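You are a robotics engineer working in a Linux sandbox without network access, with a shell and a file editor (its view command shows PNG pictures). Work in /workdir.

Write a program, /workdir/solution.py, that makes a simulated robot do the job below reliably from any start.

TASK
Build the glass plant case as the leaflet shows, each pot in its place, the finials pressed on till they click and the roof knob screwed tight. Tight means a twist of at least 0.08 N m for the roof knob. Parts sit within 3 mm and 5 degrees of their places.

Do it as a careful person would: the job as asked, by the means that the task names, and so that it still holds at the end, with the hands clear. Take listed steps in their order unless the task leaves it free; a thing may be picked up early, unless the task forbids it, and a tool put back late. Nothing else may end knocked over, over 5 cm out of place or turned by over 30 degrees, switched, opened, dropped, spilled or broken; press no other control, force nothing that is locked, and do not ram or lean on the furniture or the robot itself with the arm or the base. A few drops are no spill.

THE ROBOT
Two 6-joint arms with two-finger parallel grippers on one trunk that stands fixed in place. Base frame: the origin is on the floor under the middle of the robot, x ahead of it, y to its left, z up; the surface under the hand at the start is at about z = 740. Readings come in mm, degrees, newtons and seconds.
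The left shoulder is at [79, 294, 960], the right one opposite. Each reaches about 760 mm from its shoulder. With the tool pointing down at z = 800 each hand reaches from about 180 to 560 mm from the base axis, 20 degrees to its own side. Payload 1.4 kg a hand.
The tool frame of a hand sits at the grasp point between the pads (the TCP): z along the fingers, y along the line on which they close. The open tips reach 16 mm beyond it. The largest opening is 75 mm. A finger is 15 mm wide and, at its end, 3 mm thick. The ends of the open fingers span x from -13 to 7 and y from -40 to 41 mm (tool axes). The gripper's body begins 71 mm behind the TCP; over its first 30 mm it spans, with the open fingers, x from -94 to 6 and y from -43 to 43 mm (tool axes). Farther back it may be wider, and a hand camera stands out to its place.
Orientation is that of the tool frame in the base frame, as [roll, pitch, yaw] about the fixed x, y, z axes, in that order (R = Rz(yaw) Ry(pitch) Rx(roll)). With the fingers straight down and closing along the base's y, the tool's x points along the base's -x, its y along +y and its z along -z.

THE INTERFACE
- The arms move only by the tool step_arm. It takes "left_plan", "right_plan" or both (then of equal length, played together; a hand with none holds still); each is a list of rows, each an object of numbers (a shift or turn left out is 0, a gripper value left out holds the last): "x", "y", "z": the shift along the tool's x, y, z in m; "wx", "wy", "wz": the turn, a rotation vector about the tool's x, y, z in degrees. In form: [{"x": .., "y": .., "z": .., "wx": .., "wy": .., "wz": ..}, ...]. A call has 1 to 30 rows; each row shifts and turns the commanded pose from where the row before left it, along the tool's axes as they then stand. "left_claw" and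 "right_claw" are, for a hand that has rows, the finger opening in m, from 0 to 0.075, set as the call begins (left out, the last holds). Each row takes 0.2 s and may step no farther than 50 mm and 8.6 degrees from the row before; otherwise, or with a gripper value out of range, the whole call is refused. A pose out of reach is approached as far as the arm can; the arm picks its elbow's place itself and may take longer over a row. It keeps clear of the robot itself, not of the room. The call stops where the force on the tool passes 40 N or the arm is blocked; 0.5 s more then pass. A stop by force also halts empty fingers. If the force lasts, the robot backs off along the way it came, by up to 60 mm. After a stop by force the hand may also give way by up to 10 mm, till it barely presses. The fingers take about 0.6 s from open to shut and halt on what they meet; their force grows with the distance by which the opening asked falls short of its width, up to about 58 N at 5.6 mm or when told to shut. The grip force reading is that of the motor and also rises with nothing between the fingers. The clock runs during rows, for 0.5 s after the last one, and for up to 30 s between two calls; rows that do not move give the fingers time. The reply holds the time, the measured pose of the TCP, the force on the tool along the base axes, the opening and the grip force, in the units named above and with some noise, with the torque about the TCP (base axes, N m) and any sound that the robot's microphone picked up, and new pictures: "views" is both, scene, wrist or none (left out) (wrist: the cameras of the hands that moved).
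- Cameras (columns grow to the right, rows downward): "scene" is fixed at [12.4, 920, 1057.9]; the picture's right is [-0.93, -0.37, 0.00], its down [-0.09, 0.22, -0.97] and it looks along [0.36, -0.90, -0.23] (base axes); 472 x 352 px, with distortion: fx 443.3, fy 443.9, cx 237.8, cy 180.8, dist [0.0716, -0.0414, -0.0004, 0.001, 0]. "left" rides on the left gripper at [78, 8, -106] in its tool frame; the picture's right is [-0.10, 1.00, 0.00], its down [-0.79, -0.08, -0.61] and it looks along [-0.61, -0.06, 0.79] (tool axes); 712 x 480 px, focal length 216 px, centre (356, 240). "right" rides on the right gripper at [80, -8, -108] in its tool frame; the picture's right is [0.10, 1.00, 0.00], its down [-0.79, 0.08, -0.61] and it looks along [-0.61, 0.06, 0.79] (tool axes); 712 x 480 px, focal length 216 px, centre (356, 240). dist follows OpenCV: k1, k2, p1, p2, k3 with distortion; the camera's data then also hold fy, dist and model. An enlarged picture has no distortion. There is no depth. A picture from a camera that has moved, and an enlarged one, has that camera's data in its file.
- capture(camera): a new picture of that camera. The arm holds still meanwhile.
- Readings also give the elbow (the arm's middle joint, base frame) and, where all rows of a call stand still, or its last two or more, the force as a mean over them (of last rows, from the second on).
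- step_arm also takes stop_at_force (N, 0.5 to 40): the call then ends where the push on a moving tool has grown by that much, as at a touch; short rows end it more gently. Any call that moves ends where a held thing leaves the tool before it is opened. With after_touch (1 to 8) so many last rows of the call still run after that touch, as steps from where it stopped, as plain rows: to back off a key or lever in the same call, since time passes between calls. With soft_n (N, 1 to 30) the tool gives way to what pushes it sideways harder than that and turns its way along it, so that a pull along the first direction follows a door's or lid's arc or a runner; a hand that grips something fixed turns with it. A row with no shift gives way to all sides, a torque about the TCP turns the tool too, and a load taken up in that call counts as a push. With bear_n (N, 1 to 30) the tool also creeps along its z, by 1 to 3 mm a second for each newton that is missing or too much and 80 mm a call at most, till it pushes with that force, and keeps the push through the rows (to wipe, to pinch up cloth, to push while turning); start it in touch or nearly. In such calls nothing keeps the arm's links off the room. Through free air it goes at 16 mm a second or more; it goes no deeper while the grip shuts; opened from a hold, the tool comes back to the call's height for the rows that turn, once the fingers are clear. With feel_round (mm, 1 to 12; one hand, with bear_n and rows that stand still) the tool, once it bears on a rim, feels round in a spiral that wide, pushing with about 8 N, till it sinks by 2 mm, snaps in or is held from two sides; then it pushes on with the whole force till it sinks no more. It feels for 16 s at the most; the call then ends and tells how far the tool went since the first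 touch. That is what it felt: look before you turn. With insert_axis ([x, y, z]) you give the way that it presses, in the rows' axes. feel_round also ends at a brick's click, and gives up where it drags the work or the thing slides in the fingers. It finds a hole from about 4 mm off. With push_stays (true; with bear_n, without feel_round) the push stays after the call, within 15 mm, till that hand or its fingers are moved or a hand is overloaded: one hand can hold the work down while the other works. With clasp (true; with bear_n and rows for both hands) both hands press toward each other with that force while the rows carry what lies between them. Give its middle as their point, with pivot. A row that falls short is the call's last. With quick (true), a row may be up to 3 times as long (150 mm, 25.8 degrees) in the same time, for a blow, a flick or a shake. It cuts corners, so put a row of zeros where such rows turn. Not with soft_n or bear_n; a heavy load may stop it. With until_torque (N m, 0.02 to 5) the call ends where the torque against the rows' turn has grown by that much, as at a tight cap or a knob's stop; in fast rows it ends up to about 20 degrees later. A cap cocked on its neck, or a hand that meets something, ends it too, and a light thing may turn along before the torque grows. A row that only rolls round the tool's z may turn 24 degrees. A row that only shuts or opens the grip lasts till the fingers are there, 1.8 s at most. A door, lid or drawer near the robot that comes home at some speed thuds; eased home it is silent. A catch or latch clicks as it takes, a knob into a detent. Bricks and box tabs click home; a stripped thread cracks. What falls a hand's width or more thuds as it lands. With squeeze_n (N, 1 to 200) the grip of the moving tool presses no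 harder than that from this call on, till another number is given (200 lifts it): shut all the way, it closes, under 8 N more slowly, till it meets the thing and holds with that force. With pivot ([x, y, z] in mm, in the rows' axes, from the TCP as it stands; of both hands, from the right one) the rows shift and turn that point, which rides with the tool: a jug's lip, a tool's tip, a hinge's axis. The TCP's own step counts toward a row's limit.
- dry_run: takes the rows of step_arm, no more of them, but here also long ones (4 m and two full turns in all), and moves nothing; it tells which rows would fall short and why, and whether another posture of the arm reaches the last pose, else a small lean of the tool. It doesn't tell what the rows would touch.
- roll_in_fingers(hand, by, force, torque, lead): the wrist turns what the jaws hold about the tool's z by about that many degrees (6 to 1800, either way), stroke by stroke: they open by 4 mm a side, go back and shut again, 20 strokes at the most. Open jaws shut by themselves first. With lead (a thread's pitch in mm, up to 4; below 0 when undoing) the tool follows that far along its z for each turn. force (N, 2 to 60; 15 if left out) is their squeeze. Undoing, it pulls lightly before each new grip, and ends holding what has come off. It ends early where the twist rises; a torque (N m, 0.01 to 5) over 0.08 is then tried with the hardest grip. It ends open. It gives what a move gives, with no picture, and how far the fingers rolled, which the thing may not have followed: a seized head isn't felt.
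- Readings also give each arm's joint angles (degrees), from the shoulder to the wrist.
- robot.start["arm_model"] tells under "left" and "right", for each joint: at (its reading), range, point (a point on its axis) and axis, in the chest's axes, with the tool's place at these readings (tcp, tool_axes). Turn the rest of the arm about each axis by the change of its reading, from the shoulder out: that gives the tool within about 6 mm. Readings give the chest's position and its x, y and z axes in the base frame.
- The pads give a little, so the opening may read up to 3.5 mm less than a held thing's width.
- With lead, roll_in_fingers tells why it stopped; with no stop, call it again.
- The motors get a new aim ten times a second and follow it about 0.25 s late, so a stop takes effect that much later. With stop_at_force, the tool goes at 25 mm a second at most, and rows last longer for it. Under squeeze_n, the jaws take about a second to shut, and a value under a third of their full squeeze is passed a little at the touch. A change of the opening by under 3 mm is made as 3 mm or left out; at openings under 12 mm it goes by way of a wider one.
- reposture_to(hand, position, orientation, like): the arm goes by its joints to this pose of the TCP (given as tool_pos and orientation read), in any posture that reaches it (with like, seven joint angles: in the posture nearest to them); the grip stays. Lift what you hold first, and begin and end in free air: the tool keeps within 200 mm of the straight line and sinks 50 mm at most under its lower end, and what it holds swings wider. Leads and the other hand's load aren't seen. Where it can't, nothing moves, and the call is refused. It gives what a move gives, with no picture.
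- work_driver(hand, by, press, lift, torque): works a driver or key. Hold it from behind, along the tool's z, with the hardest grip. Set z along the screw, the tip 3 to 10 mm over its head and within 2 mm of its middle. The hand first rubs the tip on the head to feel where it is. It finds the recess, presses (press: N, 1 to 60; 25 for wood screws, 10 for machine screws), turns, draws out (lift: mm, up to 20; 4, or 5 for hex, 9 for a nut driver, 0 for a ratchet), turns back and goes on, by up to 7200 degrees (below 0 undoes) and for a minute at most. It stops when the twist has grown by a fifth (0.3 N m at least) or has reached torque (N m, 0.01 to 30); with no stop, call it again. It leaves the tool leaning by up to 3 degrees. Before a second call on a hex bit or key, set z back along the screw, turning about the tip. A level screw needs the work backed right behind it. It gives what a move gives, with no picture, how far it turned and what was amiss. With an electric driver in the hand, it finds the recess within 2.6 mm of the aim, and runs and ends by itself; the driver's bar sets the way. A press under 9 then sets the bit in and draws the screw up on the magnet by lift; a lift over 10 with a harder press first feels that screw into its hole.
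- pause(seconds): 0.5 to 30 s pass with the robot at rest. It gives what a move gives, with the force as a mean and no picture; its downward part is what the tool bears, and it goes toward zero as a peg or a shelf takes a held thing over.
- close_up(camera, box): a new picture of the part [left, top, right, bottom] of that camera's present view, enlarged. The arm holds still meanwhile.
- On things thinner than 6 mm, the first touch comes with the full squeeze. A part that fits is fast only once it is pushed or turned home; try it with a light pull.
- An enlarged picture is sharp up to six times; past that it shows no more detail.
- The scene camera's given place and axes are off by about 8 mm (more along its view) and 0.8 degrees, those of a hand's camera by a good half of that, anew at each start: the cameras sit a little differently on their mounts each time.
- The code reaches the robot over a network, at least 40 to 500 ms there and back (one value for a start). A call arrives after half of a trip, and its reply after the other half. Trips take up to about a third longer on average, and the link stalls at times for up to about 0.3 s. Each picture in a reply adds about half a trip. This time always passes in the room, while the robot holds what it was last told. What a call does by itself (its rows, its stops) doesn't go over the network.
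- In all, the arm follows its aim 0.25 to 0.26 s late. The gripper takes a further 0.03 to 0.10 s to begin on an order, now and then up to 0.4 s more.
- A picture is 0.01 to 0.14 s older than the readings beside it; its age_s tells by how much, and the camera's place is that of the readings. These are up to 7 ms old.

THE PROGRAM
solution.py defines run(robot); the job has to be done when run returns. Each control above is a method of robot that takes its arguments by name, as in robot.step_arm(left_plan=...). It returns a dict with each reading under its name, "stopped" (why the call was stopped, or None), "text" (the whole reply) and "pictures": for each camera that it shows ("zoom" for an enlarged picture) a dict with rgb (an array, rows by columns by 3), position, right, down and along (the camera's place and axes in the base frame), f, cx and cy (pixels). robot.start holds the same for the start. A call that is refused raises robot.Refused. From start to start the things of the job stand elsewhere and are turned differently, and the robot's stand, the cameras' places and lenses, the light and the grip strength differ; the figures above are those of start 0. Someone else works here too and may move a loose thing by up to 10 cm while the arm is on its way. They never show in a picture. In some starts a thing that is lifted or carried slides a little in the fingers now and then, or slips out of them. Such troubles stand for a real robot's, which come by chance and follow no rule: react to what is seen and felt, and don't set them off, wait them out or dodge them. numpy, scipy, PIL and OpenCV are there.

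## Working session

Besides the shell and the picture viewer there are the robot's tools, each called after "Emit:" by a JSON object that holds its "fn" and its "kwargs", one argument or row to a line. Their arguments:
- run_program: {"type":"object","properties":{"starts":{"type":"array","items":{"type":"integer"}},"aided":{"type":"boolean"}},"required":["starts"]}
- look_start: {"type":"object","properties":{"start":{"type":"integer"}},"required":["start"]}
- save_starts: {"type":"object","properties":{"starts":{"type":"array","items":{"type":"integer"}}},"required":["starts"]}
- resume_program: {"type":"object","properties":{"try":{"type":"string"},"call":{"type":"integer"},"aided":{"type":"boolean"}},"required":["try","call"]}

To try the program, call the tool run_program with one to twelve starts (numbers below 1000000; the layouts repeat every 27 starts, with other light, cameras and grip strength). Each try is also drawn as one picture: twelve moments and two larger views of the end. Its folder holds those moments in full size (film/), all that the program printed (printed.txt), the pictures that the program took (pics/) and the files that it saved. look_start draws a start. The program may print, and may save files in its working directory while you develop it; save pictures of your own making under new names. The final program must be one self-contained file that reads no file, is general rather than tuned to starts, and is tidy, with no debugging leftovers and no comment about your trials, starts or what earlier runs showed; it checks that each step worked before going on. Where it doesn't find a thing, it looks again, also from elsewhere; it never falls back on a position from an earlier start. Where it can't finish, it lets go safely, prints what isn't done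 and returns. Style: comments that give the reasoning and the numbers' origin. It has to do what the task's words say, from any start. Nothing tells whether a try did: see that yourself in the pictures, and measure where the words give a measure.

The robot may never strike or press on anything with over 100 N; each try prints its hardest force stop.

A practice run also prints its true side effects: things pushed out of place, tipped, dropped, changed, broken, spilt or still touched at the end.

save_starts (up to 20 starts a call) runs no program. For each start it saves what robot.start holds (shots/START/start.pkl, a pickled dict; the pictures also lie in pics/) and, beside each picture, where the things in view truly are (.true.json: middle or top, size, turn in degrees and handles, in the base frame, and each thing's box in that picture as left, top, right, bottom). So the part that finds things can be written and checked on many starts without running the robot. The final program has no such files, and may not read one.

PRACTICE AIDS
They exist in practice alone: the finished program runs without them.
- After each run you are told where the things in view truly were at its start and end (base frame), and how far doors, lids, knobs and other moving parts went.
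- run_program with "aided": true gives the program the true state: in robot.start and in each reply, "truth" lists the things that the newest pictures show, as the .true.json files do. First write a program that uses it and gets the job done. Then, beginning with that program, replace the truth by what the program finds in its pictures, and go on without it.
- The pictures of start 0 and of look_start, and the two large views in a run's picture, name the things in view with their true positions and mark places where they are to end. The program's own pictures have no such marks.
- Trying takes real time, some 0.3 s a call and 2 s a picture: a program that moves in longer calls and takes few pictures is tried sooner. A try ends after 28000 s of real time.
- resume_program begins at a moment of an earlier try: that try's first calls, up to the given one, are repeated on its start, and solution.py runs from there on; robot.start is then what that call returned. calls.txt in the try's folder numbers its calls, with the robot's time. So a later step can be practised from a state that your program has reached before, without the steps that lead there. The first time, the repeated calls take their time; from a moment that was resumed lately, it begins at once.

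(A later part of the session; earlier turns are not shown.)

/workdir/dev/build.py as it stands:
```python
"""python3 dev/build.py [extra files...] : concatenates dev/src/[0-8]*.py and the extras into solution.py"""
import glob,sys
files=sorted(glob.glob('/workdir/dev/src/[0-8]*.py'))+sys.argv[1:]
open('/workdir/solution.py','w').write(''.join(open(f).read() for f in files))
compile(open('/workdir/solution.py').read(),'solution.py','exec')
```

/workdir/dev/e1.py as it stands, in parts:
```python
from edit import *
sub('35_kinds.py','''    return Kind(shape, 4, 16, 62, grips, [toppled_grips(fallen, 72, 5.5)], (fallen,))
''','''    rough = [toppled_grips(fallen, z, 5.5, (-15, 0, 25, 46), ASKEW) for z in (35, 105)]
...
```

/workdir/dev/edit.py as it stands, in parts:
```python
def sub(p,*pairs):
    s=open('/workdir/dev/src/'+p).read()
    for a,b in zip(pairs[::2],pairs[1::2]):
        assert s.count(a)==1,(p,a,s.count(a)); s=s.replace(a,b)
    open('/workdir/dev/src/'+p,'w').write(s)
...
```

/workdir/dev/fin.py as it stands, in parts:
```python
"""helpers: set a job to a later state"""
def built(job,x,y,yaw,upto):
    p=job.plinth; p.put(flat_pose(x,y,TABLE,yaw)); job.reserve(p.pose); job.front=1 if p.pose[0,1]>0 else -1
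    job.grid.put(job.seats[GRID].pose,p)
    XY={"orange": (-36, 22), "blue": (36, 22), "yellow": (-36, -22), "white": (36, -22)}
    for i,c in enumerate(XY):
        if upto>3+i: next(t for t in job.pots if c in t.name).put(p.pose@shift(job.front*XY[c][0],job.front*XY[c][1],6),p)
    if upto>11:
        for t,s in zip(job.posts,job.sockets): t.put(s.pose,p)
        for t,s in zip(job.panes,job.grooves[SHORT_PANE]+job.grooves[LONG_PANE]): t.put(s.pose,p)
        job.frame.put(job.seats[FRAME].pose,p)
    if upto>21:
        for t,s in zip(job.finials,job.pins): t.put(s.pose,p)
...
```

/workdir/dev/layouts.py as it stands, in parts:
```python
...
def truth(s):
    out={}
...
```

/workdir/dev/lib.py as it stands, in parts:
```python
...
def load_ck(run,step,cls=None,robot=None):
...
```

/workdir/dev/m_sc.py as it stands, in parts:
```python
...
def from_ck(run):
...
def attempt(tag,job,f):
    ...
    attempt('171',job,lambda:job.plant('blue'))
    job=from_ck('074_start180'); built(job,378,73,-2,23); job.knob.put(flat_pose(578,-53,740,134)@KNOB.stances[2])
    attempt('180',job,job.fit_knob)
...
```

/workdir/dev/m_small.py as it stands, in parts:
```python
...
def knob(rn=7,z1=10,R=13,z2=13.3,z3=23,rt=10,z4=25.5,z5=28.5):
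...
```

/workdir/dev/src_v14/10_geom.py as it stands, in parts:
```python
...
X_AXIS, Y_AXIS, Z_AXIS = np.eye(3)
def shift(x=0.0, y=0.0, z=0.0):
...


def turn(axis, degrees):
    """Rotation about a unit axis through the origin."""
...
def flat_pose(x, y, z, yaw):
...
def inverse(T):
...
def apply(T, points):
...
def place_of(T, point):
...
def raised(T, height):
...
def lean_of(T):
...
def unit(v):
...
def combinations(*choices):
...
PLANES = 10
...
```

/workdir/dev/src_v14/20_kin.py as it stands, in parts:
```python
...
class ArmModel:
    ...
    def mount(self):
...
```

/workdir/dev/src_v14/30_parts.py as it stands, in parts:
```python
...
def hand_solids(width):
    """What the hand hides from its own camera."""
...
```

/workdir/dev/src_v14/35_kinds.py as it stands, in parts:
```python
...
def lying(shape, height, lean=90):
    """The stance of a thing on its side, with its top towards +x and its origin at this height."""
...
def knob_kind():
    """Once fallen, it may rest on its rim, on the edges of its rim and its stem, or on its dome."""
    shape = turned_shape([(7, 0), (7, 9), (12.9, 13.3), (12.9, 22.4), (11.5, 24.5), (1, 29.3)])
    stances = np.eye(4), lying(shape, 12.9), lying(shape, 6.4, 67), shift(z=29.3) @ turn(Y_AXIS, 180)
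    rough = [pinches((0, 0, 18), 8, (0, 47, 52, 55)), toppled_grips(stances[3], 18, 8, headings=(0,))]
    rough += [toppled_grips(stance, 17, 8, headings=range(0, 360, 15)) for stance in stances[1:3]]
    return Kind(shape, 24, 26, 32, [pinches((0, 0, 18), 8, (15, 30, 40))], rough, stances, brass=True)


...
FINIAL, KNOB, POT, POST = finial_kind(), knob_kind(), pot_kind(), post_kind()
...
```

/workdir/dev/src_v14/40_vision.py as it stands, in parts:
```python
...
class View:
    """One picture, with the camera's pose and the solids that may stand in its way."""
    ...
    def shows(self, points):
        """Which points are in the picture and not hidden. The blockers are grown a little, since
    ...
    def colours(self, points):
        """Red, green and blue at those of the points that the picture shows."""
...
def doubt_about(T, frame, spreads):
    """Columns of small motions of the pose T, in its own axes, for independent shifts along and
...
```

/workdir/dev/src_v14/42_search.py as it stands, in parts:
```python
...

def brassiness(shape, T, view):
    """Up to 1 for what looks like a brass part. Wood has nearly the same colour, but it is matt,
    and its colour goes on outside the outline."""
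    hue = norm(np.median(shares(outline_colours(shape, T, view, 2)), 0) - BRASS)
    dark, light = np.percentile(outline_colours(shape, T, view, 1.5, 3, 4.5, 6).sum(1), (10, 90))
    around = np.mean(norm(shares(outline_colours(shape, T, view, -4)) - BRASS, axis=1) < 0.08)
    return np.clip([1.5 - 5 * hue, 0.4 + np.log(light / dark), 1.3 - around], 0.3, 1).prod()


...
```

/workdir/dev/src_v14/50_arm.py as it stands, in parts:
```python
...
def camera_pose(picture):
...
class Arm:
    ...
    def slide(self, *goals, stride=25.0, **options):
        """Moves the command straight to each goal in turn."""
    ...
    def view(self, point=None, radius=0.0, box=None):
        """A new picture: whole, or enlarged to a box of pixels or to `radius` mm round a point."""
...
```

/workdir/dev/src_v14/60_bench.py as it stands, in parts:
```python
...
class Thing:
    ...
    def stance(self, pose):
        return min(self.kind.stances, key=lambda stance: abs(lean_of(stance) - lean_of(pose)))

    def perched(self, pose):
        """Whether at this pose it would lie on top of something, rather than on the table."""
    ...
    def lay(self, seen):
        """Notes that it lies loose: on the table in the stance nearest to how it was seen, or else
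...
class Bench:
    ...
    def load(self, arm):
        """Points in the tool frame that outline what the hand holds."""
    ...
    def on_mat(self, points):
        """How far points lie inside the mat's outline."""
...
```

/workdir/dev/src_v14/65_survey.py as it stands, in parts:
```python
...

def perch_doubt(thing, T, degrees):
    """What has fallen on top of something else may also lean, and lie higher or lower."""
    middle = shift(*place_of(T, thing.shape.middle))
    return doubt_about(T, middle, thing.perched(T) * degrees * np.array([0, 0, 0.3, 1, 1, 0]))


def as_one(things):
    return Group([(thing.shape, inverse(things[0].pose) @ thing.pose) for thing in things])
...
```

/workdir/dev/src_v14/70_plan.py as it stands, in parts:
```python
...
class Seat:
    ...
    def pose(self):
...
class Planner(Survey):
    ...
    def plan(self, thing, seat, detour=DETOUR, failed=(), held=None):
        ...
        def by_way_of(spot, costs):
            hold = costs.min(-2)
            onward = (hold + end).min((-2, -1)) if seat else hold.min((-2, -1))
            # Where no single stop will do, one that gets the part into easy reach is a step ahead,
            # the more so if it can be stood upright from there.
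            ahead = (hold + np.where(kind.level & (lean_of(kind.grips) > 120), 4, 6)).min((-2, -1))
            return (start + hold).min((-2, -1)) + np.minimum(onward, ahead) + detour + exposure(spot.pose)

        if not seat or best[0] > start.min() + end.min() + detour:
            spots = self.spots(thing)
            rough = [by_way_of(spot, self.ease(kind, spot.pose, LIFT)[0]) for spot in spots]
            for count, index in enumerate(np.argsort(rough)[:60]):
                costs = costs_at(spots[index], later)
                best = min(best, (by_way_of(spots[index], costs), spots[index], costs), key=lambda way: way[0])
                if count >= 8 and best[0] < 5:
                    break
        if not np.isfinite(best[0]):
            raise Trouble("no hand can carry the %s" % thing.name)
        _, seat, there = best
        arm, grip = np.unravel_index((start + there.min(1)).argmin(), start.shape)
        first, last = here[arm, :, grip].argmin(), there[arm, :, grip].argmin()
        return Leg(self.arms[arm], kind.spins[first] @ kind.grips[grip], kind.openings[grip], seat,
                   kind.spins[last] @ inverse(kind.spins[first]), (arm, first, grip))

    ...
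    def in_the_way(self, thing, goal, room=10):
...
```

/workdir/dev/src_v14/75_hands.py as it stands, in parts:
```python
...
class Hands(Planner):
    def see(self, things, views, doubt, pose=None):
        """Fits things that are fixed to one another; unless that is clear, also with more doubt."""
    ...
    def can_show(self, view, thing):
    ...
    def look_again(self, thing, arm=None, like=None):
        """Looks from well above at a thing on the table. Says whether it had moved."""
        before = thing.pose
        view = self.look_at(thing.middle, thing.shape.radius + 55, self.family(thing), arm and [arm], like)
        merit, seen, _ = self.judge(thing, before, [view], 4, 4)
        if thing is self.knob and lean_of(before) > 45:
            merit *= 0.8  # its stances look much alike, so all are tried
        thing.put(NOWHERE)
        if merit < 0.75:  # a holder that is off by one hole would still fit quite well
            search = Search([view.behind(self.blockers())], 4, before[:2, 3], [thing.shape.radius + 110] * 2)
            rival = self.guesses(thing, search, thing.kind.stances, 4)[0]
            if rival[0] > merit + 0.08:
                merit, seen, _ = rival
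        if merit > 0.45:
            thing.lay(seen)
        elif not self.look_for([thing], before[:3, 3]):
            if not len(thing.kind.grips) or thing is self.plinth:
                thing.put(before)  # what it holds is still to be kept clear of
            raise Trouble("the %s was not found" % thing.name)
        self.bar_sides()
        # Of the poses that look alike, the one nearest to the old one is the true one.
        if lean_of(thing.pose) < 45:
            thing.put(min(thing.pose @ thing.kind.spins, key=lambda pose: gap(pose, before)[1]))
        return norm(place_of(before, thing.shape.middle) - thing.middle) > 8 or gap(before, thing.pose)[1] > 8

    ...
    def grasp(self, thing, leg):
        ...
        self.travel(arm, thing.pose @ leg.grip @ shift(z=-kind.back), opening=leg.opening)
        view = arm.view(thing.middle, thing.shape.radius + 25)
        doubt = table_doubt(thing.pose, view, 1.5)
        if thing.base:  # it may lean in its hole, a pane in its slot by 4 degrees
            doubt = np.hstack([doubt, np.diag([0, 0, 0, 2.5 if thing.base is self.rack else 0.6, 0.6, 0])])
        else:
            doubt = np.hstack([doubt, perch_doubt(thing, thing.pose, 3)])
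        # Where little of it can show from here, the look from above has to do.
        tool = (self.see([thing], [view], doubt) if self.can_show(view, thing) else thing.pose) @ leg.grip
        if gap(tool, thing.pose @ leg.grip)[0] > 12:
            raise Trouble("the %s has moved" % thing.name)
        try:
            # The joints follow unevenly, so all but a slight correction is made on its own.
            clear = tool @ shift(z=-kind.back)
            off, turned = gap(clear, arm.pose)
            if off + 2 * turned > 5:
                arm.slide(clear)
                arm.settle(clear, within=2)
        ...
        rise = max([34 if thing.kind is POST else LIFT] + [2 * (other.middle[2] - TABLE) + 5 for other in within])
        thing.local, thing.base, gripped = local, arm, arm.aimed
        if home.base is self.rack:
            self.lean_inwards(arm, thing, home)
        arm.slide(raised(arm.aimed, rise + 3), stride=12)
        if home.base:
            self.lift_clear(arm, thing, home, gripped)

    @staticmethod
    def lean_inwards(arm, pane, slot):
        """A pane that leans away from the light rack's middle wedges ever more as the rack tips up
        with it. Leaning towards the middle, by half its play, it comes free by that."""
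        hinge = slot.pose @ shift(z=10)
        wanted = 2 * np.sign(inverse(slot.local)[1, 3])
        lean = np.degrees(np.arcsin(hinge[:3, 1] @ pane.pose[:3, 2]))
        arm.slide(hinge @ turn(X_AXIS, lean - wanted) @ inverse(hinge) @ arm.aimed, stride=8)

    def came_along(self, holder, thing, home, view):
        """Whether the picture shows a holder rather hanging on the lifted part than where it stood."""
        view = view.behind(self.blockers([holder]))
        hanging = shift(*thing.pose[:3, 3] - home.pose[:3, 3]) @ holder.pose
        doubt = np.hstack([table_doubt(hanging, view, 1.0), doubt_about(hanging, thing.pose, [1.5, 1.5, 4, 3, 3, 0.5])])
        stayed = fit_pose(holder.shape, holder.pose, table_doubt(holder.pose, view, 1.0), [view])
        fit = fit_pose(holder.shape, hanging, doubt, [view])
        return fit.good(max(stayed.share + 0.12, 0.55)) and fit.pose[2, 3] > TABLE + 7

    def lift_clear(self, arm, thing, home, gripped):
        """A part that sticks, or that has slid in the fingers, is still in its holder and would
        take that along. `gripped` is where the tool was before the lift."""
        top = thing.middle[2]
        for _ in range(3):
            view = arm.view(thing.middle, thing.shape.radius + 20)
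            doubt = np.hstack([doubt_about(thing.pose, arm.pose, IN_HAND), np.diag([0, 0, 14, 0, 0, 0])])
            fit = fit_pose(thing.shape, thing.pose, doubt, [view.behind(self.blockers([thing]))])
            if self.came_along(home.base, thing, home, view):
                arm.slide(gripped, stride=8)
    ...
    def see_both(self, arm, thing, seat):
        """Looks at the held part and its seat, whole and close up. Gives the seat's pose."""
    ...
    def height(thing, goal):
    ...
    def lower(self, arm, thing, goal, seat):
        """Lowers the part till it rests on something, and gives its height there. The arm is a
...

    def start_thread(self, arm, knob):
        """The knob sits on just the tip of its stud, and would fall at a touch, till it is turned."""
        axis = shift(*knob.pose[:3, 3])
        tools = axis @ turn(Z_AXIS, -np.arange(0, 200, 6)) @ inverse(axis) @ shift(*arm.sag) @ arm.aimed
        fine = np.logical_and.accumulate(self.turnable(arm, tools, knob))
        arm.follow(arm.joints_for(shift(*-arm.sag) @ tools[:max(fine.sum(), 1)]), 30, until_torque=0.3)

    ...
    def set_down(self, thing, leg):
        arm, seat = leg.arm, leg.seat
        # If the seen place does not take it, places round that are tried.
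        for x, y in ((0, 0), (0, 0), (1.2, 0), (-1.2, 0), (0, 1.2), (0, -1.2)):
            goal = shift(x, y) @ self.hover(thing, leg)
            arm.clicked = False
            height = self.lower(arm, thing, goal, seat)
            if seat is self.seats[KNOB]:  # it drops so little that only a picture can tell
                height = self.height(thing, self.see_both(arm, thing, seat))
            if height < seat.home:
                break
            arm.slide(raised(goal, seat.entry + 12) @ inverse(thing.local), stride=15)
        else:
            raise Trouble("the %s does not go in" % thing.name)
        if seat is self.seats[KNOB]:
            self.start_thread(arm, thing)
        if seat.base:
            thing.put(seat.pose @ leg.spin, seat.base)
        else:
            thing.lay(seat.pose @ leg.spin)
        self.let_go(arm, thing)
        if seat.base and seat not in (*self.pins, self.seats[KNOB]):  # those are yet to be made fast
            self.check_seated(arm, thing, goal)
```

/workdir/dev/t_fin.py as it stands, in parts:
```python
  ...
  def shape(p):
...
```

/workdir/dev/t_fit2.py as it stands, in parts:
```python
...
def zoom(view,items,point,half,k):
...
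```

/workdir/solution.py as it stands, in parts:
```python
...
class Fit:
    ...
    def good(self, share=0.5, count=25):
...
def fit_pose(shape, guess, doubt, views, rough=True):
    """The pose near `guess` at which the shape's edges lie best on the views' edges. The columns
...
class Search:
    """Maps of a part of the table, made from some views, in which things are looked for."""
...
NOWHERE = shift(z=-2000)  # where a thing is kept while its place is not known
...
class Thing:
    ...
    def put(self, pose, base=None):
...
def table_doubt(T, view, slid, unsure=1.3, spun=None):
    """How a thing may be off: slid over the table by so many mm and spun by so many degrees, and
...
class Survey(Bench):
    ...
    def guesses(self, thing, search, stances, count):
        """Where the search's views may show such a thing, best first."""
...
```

```bash
cd /workdir/dev && cat > e_.py <<'E'
from edit import *
sub('70_plan.py', '''        if not seat or best[0] > start.min() + end.min() + detour:
            spots = self.spots(thing)
''', '''        stop_over = np.isfinite(start.min()) and (not seat or best[0] > start.min() + end.min() + detour)
        for _ in range(4 * stop_over):  # the spots are drawn by chance, and on a full table few will do
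            spots = self.spots(thing)
''')
sub('70_plan.py', '''                if count >= 8 and best[0] < 5:
                    break
''', '''                if count >= 8 and best[0] < 5:
                    break
            if np.isfinite(best[0]):
                break
''')
sub('65_survey.py', '''def perch_doubt(thing, T, degrees):
    """What has fallen on top of something else may also lean, and lie higher or lower."""
    middle = shift(*place_of(T, thing.shape.middle))
    return doubt_about(T, middle, thing.perched(T) * degrees * np.array([0, 0, 0.3, 1, 1, 0]))
''', '''def perch_doubt(thing, T, degrees):
    """What has fallen on top of something else may also lean, and lie higher or lower. On its dome,
    the knob may rest at any lean up to the dome's slope of 25 degrees."""
    middle = shift(*place_of(T, thing.shape.middle))
    leaning = 15 if lean_of(T) > 135 else thing.perched(T) * degrees
    return doubt_about(T, middle, [0, 0, 0.3 * thing.perched(T) * degrees, leaning, leaning, 0])
''')
sub('75_hands.py', '''        tool = (self.see([thing], [view], doubt) if self.can_show(view, thing) else thing.pose) @ leg.grip
''', '''        seen = self.see([thing], [view], doubt) if self.can_show(view, thing) else thing.pose
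        if lean_of(thing.pose) > 135:  # however it leans on its dome, the fingertips must stay level
            seen = shift(*place_of(seen - thing.pose, (0, 0, 18))) @ thing.pose
        tool = seen @ leg.grip
''')
sub('75_hands.py', '''    def start_thread(self, arm, knob):
''', '''    @staticmethod
    def has_caught(arm, knob):
        """Tries the knob with a short lift. Once its thread has caught, the roof's hub goes along
        in the picture, and is put straight back; otherwise it stays where it was."""
        down, before = arm.aimed, arm.view(knob.pose[:3, 3], 38)
        foot = knob.pose[:3, 3]
        ray = unit(foot - before.eye)
        hidden_down_to = 7 * abs(ray[2]) / norm(ray[:2]) + 1  # by the knob's stem, 7 mm in radius
        across, below = combinations(np.arange(-16, 16.1, 0.5), hidden_down_to + np.arange(0, 16, 0.5))
        hub = foot + np.outer(across, unit(np.cross(ray, Z_AXIS))) - np.outer(below, Z_AXIS)
        arm.slide(raised(arm.pose, 11), stride=12)
        after = arm.view(knob.pose[:3, 3], 38)
        if likeness(before, hub, after, apply(after.pose @ inverse(before.pose), hub)) < max(
                likeness(before, hub, after, hub) + 0.1, 0.5):
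            return False
        arm.slide(down, stride=8)
        return True

    def start_thread(self, arm, knob):
''')
sub('75_hands.py', '''                height = self.height(thing, self.see_both(arm, thing, seat))
            if height < seat.home:
''', '''                height = self.height(thing, self.see_both(arm, thing, seat))
            if height < seat.home or (seat is self.seats[KNOB] and self.has_caught(arm, thing)):
''')
sub('40_vision.py' if 'def brassiness' in open('src/40_vision.py').read() else '42_search.py', '''def brassiness(shape, T, view):
''', '''def likeness(view, points, other_view, other_points):
    """The correlation between the colours at some points in one view and at as many in another."""
    shown = view.shows(points) & other_view.shows(other_points)
    if shown.mean() < 0.3:
        return 0.0
    one, other = (np.log(v.colours(p[shown])[1]) for v, p in ((view, points), (other_view, other_points)))
    one, other = one - one.mean(0), other - other.mean(0)
    return (one * other).sum() / (norm(one) * norm(other) + 1e-6)


def brassiness(shape, T, view):
''')
E
python3 e_.py && python3 build.py && cat > t_c.py <<'E'
from lib import *
def raw(run,n):
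    d=f'/workdir/runs/{run}/pics/{n:03d}_zoom'
    p=json.load(open(d+'.json')); p['rgb']=np.ascontiguousarray(cv2.imread(d+'.png')[:,:,::-1])
    return View(p,camera_pose(p))
def test(run,a,b,dist=None):
    before,after=raw(run,a),raw(run,b)
    px=(before.size/2-before.centre)/before.f
    dist=38*before.f/240
    foot=place_of(before.pose,dist*np.array([*px,1]))
    ray=unit(foot-before.eye)
    h=7*abs(ray[2])/norm(ray[:2])+1
    across,below=combinations(np.arange(-16,16.1,.5),h+np.arange(0,16,.5))
    hub=foot+np.outer(across,unit(np.cross(ray,Z_AXIS)))-np.outer(below,Z_AXIS)
    print(run,a,b,'rise %.1f h %.1f  along %.2f stayed %.2f'%(after.eye[2]-before.eye[2],h,likeness(before,hub,after,apply(after.pose@inverse(before.pose),hub)),likeness(before,hub,after,hub)))
for a,b in((670,674),(683,687),(694,698),(706,710),(670,664)): test('079_start179',a,b)
for r in sorted(glob.glob('/workdir/runs/07[389]_*')):
    if r[-3:] in('166','179','171','180','187'): continue
    n=[int(f[-12:-9]) if f[-13]=='/' else int(f[-13:-9]) for f in glob.glob(r+'/pics/*zoom.png')]; n.sort()
    test(r.split('/')[-1],n[-2],n[-4]); 
E
python3 t_c.py; cat lib.py | head -20
```

```text
079_start179 670 674 rise 12.7 h 3.8  along 0.62 stayed 0.18
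079_start179 683 687 rise 9.4 h 3.9  along 0.85 stayed 0.53
079_start179 694 698 rise 10.4 h 3.4  along 0.74 stayed 0.24
079_start179 706 710 rise 15.9 h 3.1  along 0.78 stayed 0.22
079_start179 670 664 rise 10.7 h 3.8  along 0.08 stayed 0.51
073_start139 798 792 rise 14.2 h 4.9  along 0.03 stayed 0.57
073_start147 743 735 rise 16.0 h 4.0  along -0.08 stayed 0.41
073_start173 670 664 rise 17.3 h 7.4  along 0.14 stayed 0.70
073_start176 774 767 rise 13.4 h 5.4  along 0.17 stayed 0.68
073_start183 852 844 rise -80.4 h 11.7  along 0.12 stayed -0.06
078_start140 829 822 rise 14.3 h 7.5  along 0.94 stayed -0.03
078_start141 787 780 rise 17.7 h 5.6  along -0.04 stayed 0.67
078_start142 733 725 rise 16.4 h 3.9  along 0.05 stayed 0.66
078_start145 755 747 rise 18.3 h 7.5  along 0.10 stayed 0.63
078_start162 705 697 rise 11.3 h 5.2  along 0.09 stayed 0.47
078_start163 736 729 rise 13.2 h 3.8  along 0.06 stayed 0.58
078_start164 863 855 rise 14.0 h 5.3  along -0.06 stayed 0.61
078_start167 822 815 rise 17.5 h 8.4  along 0.12 stayed 0.53
079_start165 737 730 rise 8.6 h 5.1  along 0.17 stayed 0.59
079_start170 718 708 rise 19.6 h 7.5  along 0.01 stayed 0.41
079_start174 797 790 rise 16.6 h 5.0  along 0.23 stayed 0.07
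079_start175 795 789 rise 16.5 h 5.7  along -0.21 stayed 0.78
079_start177 784 778 rise 15.1 h 4.1  along 0.05 stayed 0.66
079_start178 670 661 rise -79.2 h 10.4  along 0.52 stayed 0.13
import os,glob
os.environ.setdefault('OMP_NUM_THREADS','1'); os.environ.setdefault('OPENBLAS_NUM_THREADS','1')
import pickle,sys,time
sys.path.insert(0,'/workdir/dev')
for f in sorted(glob.glob('/workdir/dev/src/[0-8]*.py')): exec(compile(open(f).read(),f,'exec'))
from mont import mont
np.set_printoptions(precision=2,suppress=True,linewidth=200)
def load_ck(run,step,cls=None,robot=None):
    st=pickle.load(open(f'/tmp/fail{step}.pkl' if run=='mock' else glob.glob(f'/workdir/runs/{run}*')[0]+(f'/ck{step:02d}.pkl' if step<40 else f'/tr{step:04d}.pkl'),'rb'))
    class R: start=st['start']
    job=(cls or Job)(robot(st['start']) if robot else R)
    for t,(n,l,b) in zip(job.things,st['things']): t.name,t.local,t.base=n,l,(None if b is None else (job.arms if b[0]=='arm' else job.things)[b[1]])
    for a,v in zip(job.arms,st['arms']): a.model.errors,a.aim,a.q,a.width,a.parked=v
    vars(job).update(st['attrs']); job.st=st; return job
def plan_picture(job,name='/tmp/plan.png',extra=()):
    img=np.full((700,1300,3),255,np.uint8); px=lambda p:np.int32(np.c_[650-p[:,1],830-p[:,0]])
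    cv2.polylines(img,[px(job.mat)],True,(0,160,0))
    for t,T,c in [(t,t.pose,(0,0,0)) for t in job.things if not t.lost]+list(extra):
        p=px(apply(T,t.shape.hull)); cv2.polylines(img,[cv2.convexHull(p)],True,c); cv2.putText(img,t.name[:6],tuple(p.mean(0).astype(int)-(20,0)),0,.4,(200,0,0))
    cv2.imwrite(name,img)
```

```bash
cd /workdir/dev && cat > e_.py <<'E'
from edit import *
sub('75_hands.py', '''        if likeness(before, hub, after, apply(after.pose @ inverse(before.pose), hub)) < max(
                likeness(before, hub, after, hub) + 0.1, 0.5):
            return False
''', '''        lifted = apply(after.pose @ inverse(before.pose), hub)
        if likeness(before, hub, after, lifted) < max(likeness(before, hub, after, hub) + 0.1, 0.4):
            return False
''')
sub('75_hands.py', '''        down, before = arm.aimed, arm.view(knob.pose[:3, 3], 38)
        foot = knob.pose[:3, 3]
''', '''        down, foot = arm.aimed, knob.pose[:3, 3]
        before = arm.view(foot, 38)
''')
E
python3 e_.py && cat > t_d.py <<'E'
from lib import *
exec(open('fin.py').read())
def raw(run,n):
    d=f'/workdir/runs/{run}/pics/{n:03d}_zoom'
    p=json.load(open(d+'.json')); p['rgb']=np.ascontiguousarray(cv2.imread(d+'.png')[:,:,::-1])
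    return View(p,camera_pose(p))
job=load_ck('074_start180',1)
for t in job.things: t.put(NOWHERE)
job.span=(-700,800); k=job.knob; R='079_start166'
def centre(v):
    px=(v.size/2-v.centre)/v.f; ray=v.pose[:3,:3]@np.array([*px,1]); return v.eye+ray*(755-v.eye[2])/ray[2]
for n in (881,883,887,891,895,899,901,904,910):
    v=raw(R,n); c=centre(v)
    s=Search([v],4,c[:2],[60,60]); g=job.guesses(k,s,KNOB.stances,4)
    print(n,c.round(),' '.join('%.2f/%.0f'%(m,lean_of(p)) for m,p,_ in g[:6]), place_of(g[0][1],KNOB.shape.middle).round())
for n in (897,908,916):
    v=raw(R,n); px=(v.size/2-v.centre)/v.f; m=place_of(v.pose,(KNOB.shape.radius+25)*v.f/240*np.array([*px,1]))
    T=shift(*m)@shift(*-place_of(KNOB.stances[3],KNOB.shape.middle))@KNOB.stances[3]; k.put(T)
    d=np.hstack([table_doubt(T,v,1.5),perch_doubt(k,T,3)])
    for f in (1,3):
        fit=fit_pose(k.shape,T,f*d,[v]); print(n,m.round(),f,'share %.2f surprise %.1f lean %.0f'%(fit.share,fit.surprise,lean_of(fit.pose)),fit.good(),(place_of(fit.pose-T,(0,0,18))).round(1))
E
python3 t_d.py; grep -n "def fit_pose" -A50 ../solution.py | head -75; cat m_sc.py | head -50
```

```text
881 [437. 509. 755.] 0.58/67 0.48/67 0.46/90 0.44/0 0.42/67 0.39/90 [440. 512. 752.]
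883 [441. 512. 755.] 0.47/67 0.45/167 0.44/0 0.43/90 0.42/177 0.41/67 [437. 510. 755.]
887 [444. 513. 755.] 0.57/90 0.55/0 0.53/67 0.46/67 0.39/91 0.38/161 [448. 507. 754.]
891 [443. 513. 755.] 0.70/153 0.57/0 0.53/90 0.51/67 0.51/90 0.44/155 [443. 510. 757.]
895 [441. 509. 755.] 0.62/0 0.59/90 0.54/66 0.39/67 0.37/90 0.34/67 [442. 509. 751.]
899 [442. 512. 755.] 0.83/155 0.81/155 0.69/67 0.68/66 0.52/91 0.52/1 [443. 510. 759.]
901 [444. 508. 755.] 0.54/67 0.46/169 0.43/67 0.42/0 0.40/67 0.39/90 [436. 510. 757.]
904 [443. 507. 755.] 0.65/66 0.48/1 0.47/91 0.46/90 0.45/90 0.41/67 [445. 508. 752.]
910 [447. 506. 755.] 0.77/155 0.64/90 0.63/91 0.63/156 0.51/154 0.46/1 [442. 509. 760.]
897 [438. 511. 760.] 1 share 0.89 surprise 2.4 lean 154 True [ 1.  -1.9  0.1]
897 [438. 511. 760.] 3 share 0.88 surprise 0.8 lean 154 True [ 1.1 -1.9 -0. ]
908 [442. 506. 757.] 1 share 0.77 surprise 2.4 lean 160 True [-4.   1.7  2.5]
908 [442. 506. 757.] 3 share 0.76 surprise 1.0 lean 158 True [-5.3  1.5  3.2]
916 [440. 508. 756.] 1 share 0.68 surprise 1.9 lean 160 True [-2.7  0.   2.7]
916 [440. 508. 756.] 3 share 0.62 surprise 0.6 lean 158 True [0.8 0.1 1.4]
885:def fit_pose(shape, guess, doubt, views, rough=True):
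886-    """The pose near `guess` at which the shape's edges lie best on the views' edges. The columns
887-    of `doubt` say how the guess may be wrong."""
888-    root = np.linalg.cholesky(doubt @ doubt.T + 1e-6 * np.eye(6))
889-    u = settle_roughly(shape, guess, root, views)[0] if rough else np.zeros(6)
890-    for reach in (5, 3.5, 2.5, 2):
891-        T = guess @ from_vector(root @ u)
892-        matches, total = [], 0
893-        for view in views:
894-            edges = visible_edges(shape, T, view)
895-            if len(edges):
896-                pixels, normals, _ = edge_slopes(view, T, edges)
897-                offsets, found = view.edge_offsets(pixels, normals, reach)
898-                matches.append((view, edges[found], (pixels + offsets[:, None] * normals)[found]))
899-                total += (found | ~view.glare[tuple(pixels.round().astype(int).T[::-1])]).sum()
900-        if sum(len(edges) for _, edges, _ in matches) < 6:
901-            return Fit(guess)
902-        for _ in range(3):
903-            T = guess @ from_vector(root @ u)
904-            misses, slopes = [], []
905-            for view, edges, targets in matches:
906-                pixels, normals, slope = edge_slopes(view, T, edges)
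907-                misses.append(((pixels - targets) * normals).sum(1))
908-                slopes.append(slope)
909-            miss, slope = np.concatenate(misses), np.vstack(slopes)
910-            # Neighbouring samples err together, so each counts as good to only 1.2 pixels.
911-            weight = 1 / (1 + (miss / (0.3 * reach)) ** 2) / 1.2 ** 2
912-            information = slope.T @ (slope * weight[:, None])
913-            stiffness = root.T @ information @ root + np.eye(6)
914-            u = u - np.linalg.solve(stiffness, root.T @ slope.T @ (weight * miss) + u)
915-    count = int((np.abs(miss) < 1.1).sum())
916-    spread = np.sqrt(np.diag(root @ np.linalg.inv(stiffness) @ root.T))
917-    return Fit(guess @ from_vector(root @ u), count / total, count, information, spread, norm(u))
918-
919-
920-def plan_edges(shape, stance):
921-    """Sparse edges for the coarse search: what shows from above, at a few heights only."""
922-    edges = moved_edges(stance, shape.edges_from(place_of(inverse(stance), (0, 0, 600))))
923-    edges[:, 2] = 6 * np.round(edges[:, 2] / 6)
924-    return thinned(edges[np.isin(edges[:, 2], thinned(np.sort(edges[:, 2]), 9))], 70)
925-
926-
927-def shares(rgb):
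928-    return rgb / rgb.sum(-1, keepdims=True)
929-
930-
931-def outline_colours(shape, T, view, *depths):
932-    """The colours so many mm inside the outline of a turned shape; grey if none of that shows."""
933-    eye = place_of(inverse(T), view.eye)
934-    edges = shape.turned.outline(eye)
935-    inwards = unit(np.cross(edges[:, 3:], edges[:, :3] - eye))
import mock
from mock import *
exec(open('fin.py').read())
def from_ck(run):
    job=load_ck(run,1,Mock,Robot); mock.JOB[0]=job; job.taken=[]; job.drags=[]; job.moved={}; job.fell=[]; job.dropped=[]
    for a in job.arms: a.robot.cmd[a.hand]=a.aim.copy(); a.robot.r[a.hand+'_width']=a.width
    return job
def attempt(tag,job,f):
    NOTES.clear(); t0=time.process_time(); job.taken=[]; job.drags=[]
    try: f(); res='OK'
    except Trouble as e:
        res='FAIL %s'%e
        if 'no hand can carry' in res: t,seat=job.last; res+=' @%s HERE %s'%(t.middle[:2].round(),why(job,t,t.pose,LIFT))
    print(tag,res,job.taken,job.drags,'cpu %.0f'%(time.process_time()-t0),' ; '.join(NOTES)[:300],flush=True)
if __name__=='__main__':
    job=from_ck('074_start171'); built(job,412,9,88,4); pot=next(p for p in job.pots if 'blue' in p.name); pot.put(pickle.load(open('/tmp/p171.pkl','rb')))
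    attempt('171',job,lambda:job.plant('blue'))
    job=from_ck('074_start180'); built(job,378,73,-2,23); job.knob.put(flat_pose(578,-53,740,134)@KNOB.stances[2])
    attempt('180',job,job.fit_knob)
    job=from_ck('074_start187'); built(job,387,150,-90,20)
    for t,s in zip(job.finials[1:],job.pins): t.put(s.pose,job.plinth)
    job.finials[0].put(pickle.load(open('/tmp/f187.pkl','rb')))
    attempt('187',job,job.fit_finial)
```

```bash
cd /workdir/dev && cat > e_.py <<'E'
from edit import *
sub('35_kinds.py', '''    stances = np.eye(4), lying(shape, 12.9), lying(shape, 6.4, 67), shift(z=29.3) @ turn(Y_AXIS, 180)
''', '''    stances = (np.eye(4), lying(shape, 12.9), lying(shape, 6.4, 67), shift(z=29.3) @ turn(Y_AXIS, 180),
               lying(shape, 27, 155))
''')
sub('60_bench.py', '''        return min(self.kind.stances, key=lambda stance: abs(lean_of(stance) - lean_of(pose)))
''', '''        """A knob that leans on its dome counts as upside down, since the fingers will square it up."""
        lean = 180 if lean_of(pose) > 135 else lean_of(pose)
        return min(self.kind.stances, key=lambda stance: abs(lean_of(stance) - lean))
''')
sub('75_hands.py', '''        if lean_of(thing.pose) < 45:
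            thing.put(min(''', '''        if not 45 < lean_of(thing.pose) < 135:
            thing.put(min(''')
E
python3 e_.py && python3 t_d.py | head -9 && cat > t_e.py <<'E'
from lib import *
def raw(run,n):
    d=f'/workdir/runs/{run}/pics/{n:03d}_zoom'
    p=json.load(open(d+'.json')); p['rgb']=np.ascontiguousarray(cv2.imread(d+'.png')[:,:,::-1])
    v=View(p,camera_pose(p)); return v
job=load_ck('074_start180',1)
for run,a,b in(('079_start179',670,674),('079_start179',670,664),('078_start140',829,822),('078_start145',755,747)):
    vs=[raw(run,a),raw(run,b)]; v=vs[0]
    m=job.arms[0].model.mount()
    for w in vs: w.blockers=np.reshape(hand_solids(25)@inverse(w.pose@inverse(m)),(-1,PLANES,4))
    foot=place_of(v.pose,38*v.f/240*np.array([*((v.size/2-v.centre)/v.f),1]))
    class A:
        aimed=pose=v.pose@inverse(m)
        def view(s,*a): return vs.pop(0)
        def slide(s,*a,**k): print('slide',end=' ')
    job.knob.put(shift(*foot)); print(run,a,b,job.has_caught(A(),job.knob))
E
python3 t_e.py; cat > m_k.py <<'E'
from m_sc import *
r=np.random.default_rng(int(sys.argv[1]))
SITES={'074_start171':(412,9,88),'074_start180':(378,73,-2),'074_start187':(387,150,-90)}
for i in range(4):
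    run=list(SITES)[(i+int(sys.argv[1]))%3]; job=from_ck(run); x,y,yaw=SITES[run]
    built(job,x,y,yaw,23); t=job.knob; first=i<2
    while True:
        xy=r.normal((443,510),10 if first else 40) if i<2 else r.normal((x,y),150); first=False
        t.lay(flat_pose(*xy,740,r.uniform(0,360))@KNOB.stances[4])
        if not job.in_the_way(t,t.pose,8) and job.on_mat(t.middle)>0: break
    attempt('%s %.0f %s'%(run[-3:],lean_of(t.pose),t.middle.round()),job,job.fit_knob)
E
(timeout 170 python3 m_k.py 0 > /tmp/k0.txt 2>&1 & timeout 170 python3 m_k.py 1 > /tmp/k1.txt 2>&1; wait); cat /tmp/k0.txt /tmp/k1.txt | cut -c1-330
```

```text
881 [437. 509. 755.] 0.87/153 0.85/153 0.83/153 0.58/67 0.48/67 0.46/90 [440. 510. 756.]
883 [441. 512. 755.] 0.90/153 0.87/153 0.57/153 0.47/67 0.45/167 0.44/0 [440. 510. 755.]
887 [444. 513. 755.] 0.94/153 0.91/153 0.88/152 0.57/90 0.55/0 0.53/67 [443. 510. 758.]
891 [443. 513. 755.] 0.90/153 0.90/153 0.70/153 0.57/0 0.53/90 0.51/67 [443. 511. 758.]
895 [441. 509. 755.] 0.91/153 0.91/153 0.62/0 0.59/90 0.54/66 0.39/67 [443. 510. 759.]
899 [442. 512. 755.] 0.91/154 0.83/155 0.81/155 0.69/67 0.68/66 0.52/91 [443. 510. 759.]
901 [444. 508. 755.] 0.87/153 0.85/153 0.58/158 0.54/67 0.46/169 0.43/67 [439. 511. 755.]
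904 [443. 507. 755.] 0.95/155 0.65/66 0.48/1 0.47/91 0.46/90 0.45/162 [443. 510. 759.]
910 [447. 506. 755.] 0.83/155 0.77/155 0.69/157 0.64/90 0.63/91 0.63/156 [442. 509. 759.]
slide slide 079_start179 670 674 True
slide 079_start179 670 664 False
slide slide 078_start140 829 822 True
slide 078_start145 755 747 False
171 180 [436. 507. 755.] OK ['kno', 'kno', 'kno', 'kno', 'kno'] [] cpu 64 
180 180 [441. 512. 755.] OK ['kno', 'kno', 'kno', 'kno', 'kno', 'kno'] [] cpu 80 
187 180 [437. 515. 755.] OK ['kno', 'kno', 'kno', 'kno'] [] cpu 49 
```

```bash
cd /workdir/dev && cp -r src src_v15 && (timeout 100 python3 mock.py 17 > /tmp/m1.txt 2>&1 & timeout 100 python3 mock.py 3 > /tmp/m2.txt 2>&1; wait); cat /tmp/m1.txt /tmp/m2.txt | cut -c1-200; cd ..; python3 dev/build.py; awk 'length>120' solution.py; python3 -c "import solution"; rm -rf __pycache__; diff dev/clean_v14.py solution.py; cp solution.py dev/clean_v15.py
```

```text
17 OK | sim 1078 pics 132 cpu 47 site [360.  42.] -101 rack 0 drags | gri1 pot4 kno2 pos4 pan4 fra1 fin7 roo1
3 OK | sim 1030 pics 128 cpu 43 site [329.  -7.] 88 rack 0 drags | gri1 pot4 pos4 pan4 fra1 fin7 roo1 kno1
680c680,681
<     stances = np.eye(4), lying(shape, 12.9), lying(shape, 6.4, 67), shift(z=29.3) @ turn(Y_AXIS, 180)
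---
>     stances = (np.eye(4), lying(shape, 12.9), lying(shape, 6.4, 67), shift(z=29.3) @ turn(Y_AXIS, 180),
>                lying(shape, 27, 155))
940a942,951
> def likeness(view, points, other_view, other_points):
>     """The correlation between the colours at some points in one view and at as many in another."""
>     shown = view.shows(points) & other_view.shows(other_points)
>     if shown.mean() < 0.3:
>         return 0.0
>     one, other = (np.log(v.colours(p[shown])[1]) for v, p in ((view, points), (other_view, other_points)))
>     one, other = one - one.mean(0), other - other.mean(0)
>     return (one * other).sum() / (norm(one) * norm(other) + 1e-6)
> 
> 
1270c1281,1283
<         return min(self.kind.stances, key=lambda stance: abs(lean_of(stance) - lean_of(pose)))
---
>         """A knob that leans on its dome counts as upside down, since the fingers will square it up."""
>         lean = 180 if lean_of(pose) > 135 else lean_of(pose)
>         return min(self.kind.stances, key=lambda stance: abs(lean_of(stance) - lean))
1512c1525,1526
<     """What has fallen on top of something else may also lean, and lie higher or lower."""
---
>     """What has fallen on top of something else may also lean, and lie higher or lower. On its dome,
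>     the knob may rest at any lean up to the dome's slope of 25 degrees."""
1514c1528,1529
<     return doubt_about(T, middle, thing.perched(T) * degrees * np.array([0, 0, 0.3, 1, 1, 0]))
---
>     leaning = 15 if lean_of(T) > 135 else thing.perched(T) * degrees
>     return doubt_about(T, middle, [0, 0, 0.3 * thing.perched(T) * degrees, leaning, leaning, 0])
1914c1929,1930
<         if not seat or best[0] > start.min() + end.min() + detour:
---
>         stop_over = np.isfinite(start.min()) and (not seat or best[0] > start.min() + end.min() + detour)
>         for _ in range(4 * stop_over):  # the spots are drawn by chance, and on a full table few will do
1921a1938,1939
>             if np.isfinite(best[0]):
>                 break
2128c2146
<         if lean_of(thing.pose) < 45:
---
>         if not 45 < lean_of(thing.pose) < 135:
2170c2188,2191
<         tool = (self.see([thing], [view], doubt) if self.can_show(view, thing) else thing.pose) @ leg.grip
---
>         seen = self.see([thing], [view], doubt) if self.can_show(view, thing) else thing.pose
>         if lean_of(thing.pose) > 135:  # however it leans on its dome, the fingertips must stay level
>             seen = shift(*place_of(seen - thing.pose, (0, 0, 18))) @ thing.pose
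>         tool = seen @ leg.grip
2356a2378,2395
>     @staticmethod
>     def has_caught(arm, knob):
>         """Tries the knob with a short lift. Once its thread has caught, the roof's hub goes along
>         in the picture, and is put straight back; otherwise it stays where it was."""
>         down, foot = arm.aimed, knob.pose[:3, 3]
>         before = arm.view(foot, 38)
>         ray = unit(foot - before.eye)
>         hidden_down_to = 7 * abs(ray[2]) / norm(ray[:2]) + 1  # by the knob's stem, 7 mm in radius
>         across, below = combinations(np.arange(-16, 16.1, 0.5), hidden_down_to + np.arange(0, 16, 0.5))
>         hub = foot + np.outer(across, unit(np.cross(ray, Z_AXIS))) - np.outer(below, Z_AXIS)
>         arm.slide(raised(arm.pose, 11), stride=12)
>         after = arm.view(knob.pose[:3, 3], 38)
>         lifted = apply(after.pose @ inverse(before.pose), hub)
>         if likeness(before, hub, after, lifted) < max(likeness(before, hub, after, hub) + 0.1, 0.4):
>             return False
>         arm.slide(down, stride=8)
>         return True
> 
2428c2467
<             if height < seat.home:
---
>             if height < seat.home or (seat is self.seats[KNOB] and self.has_caught(arm, thing)):
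```

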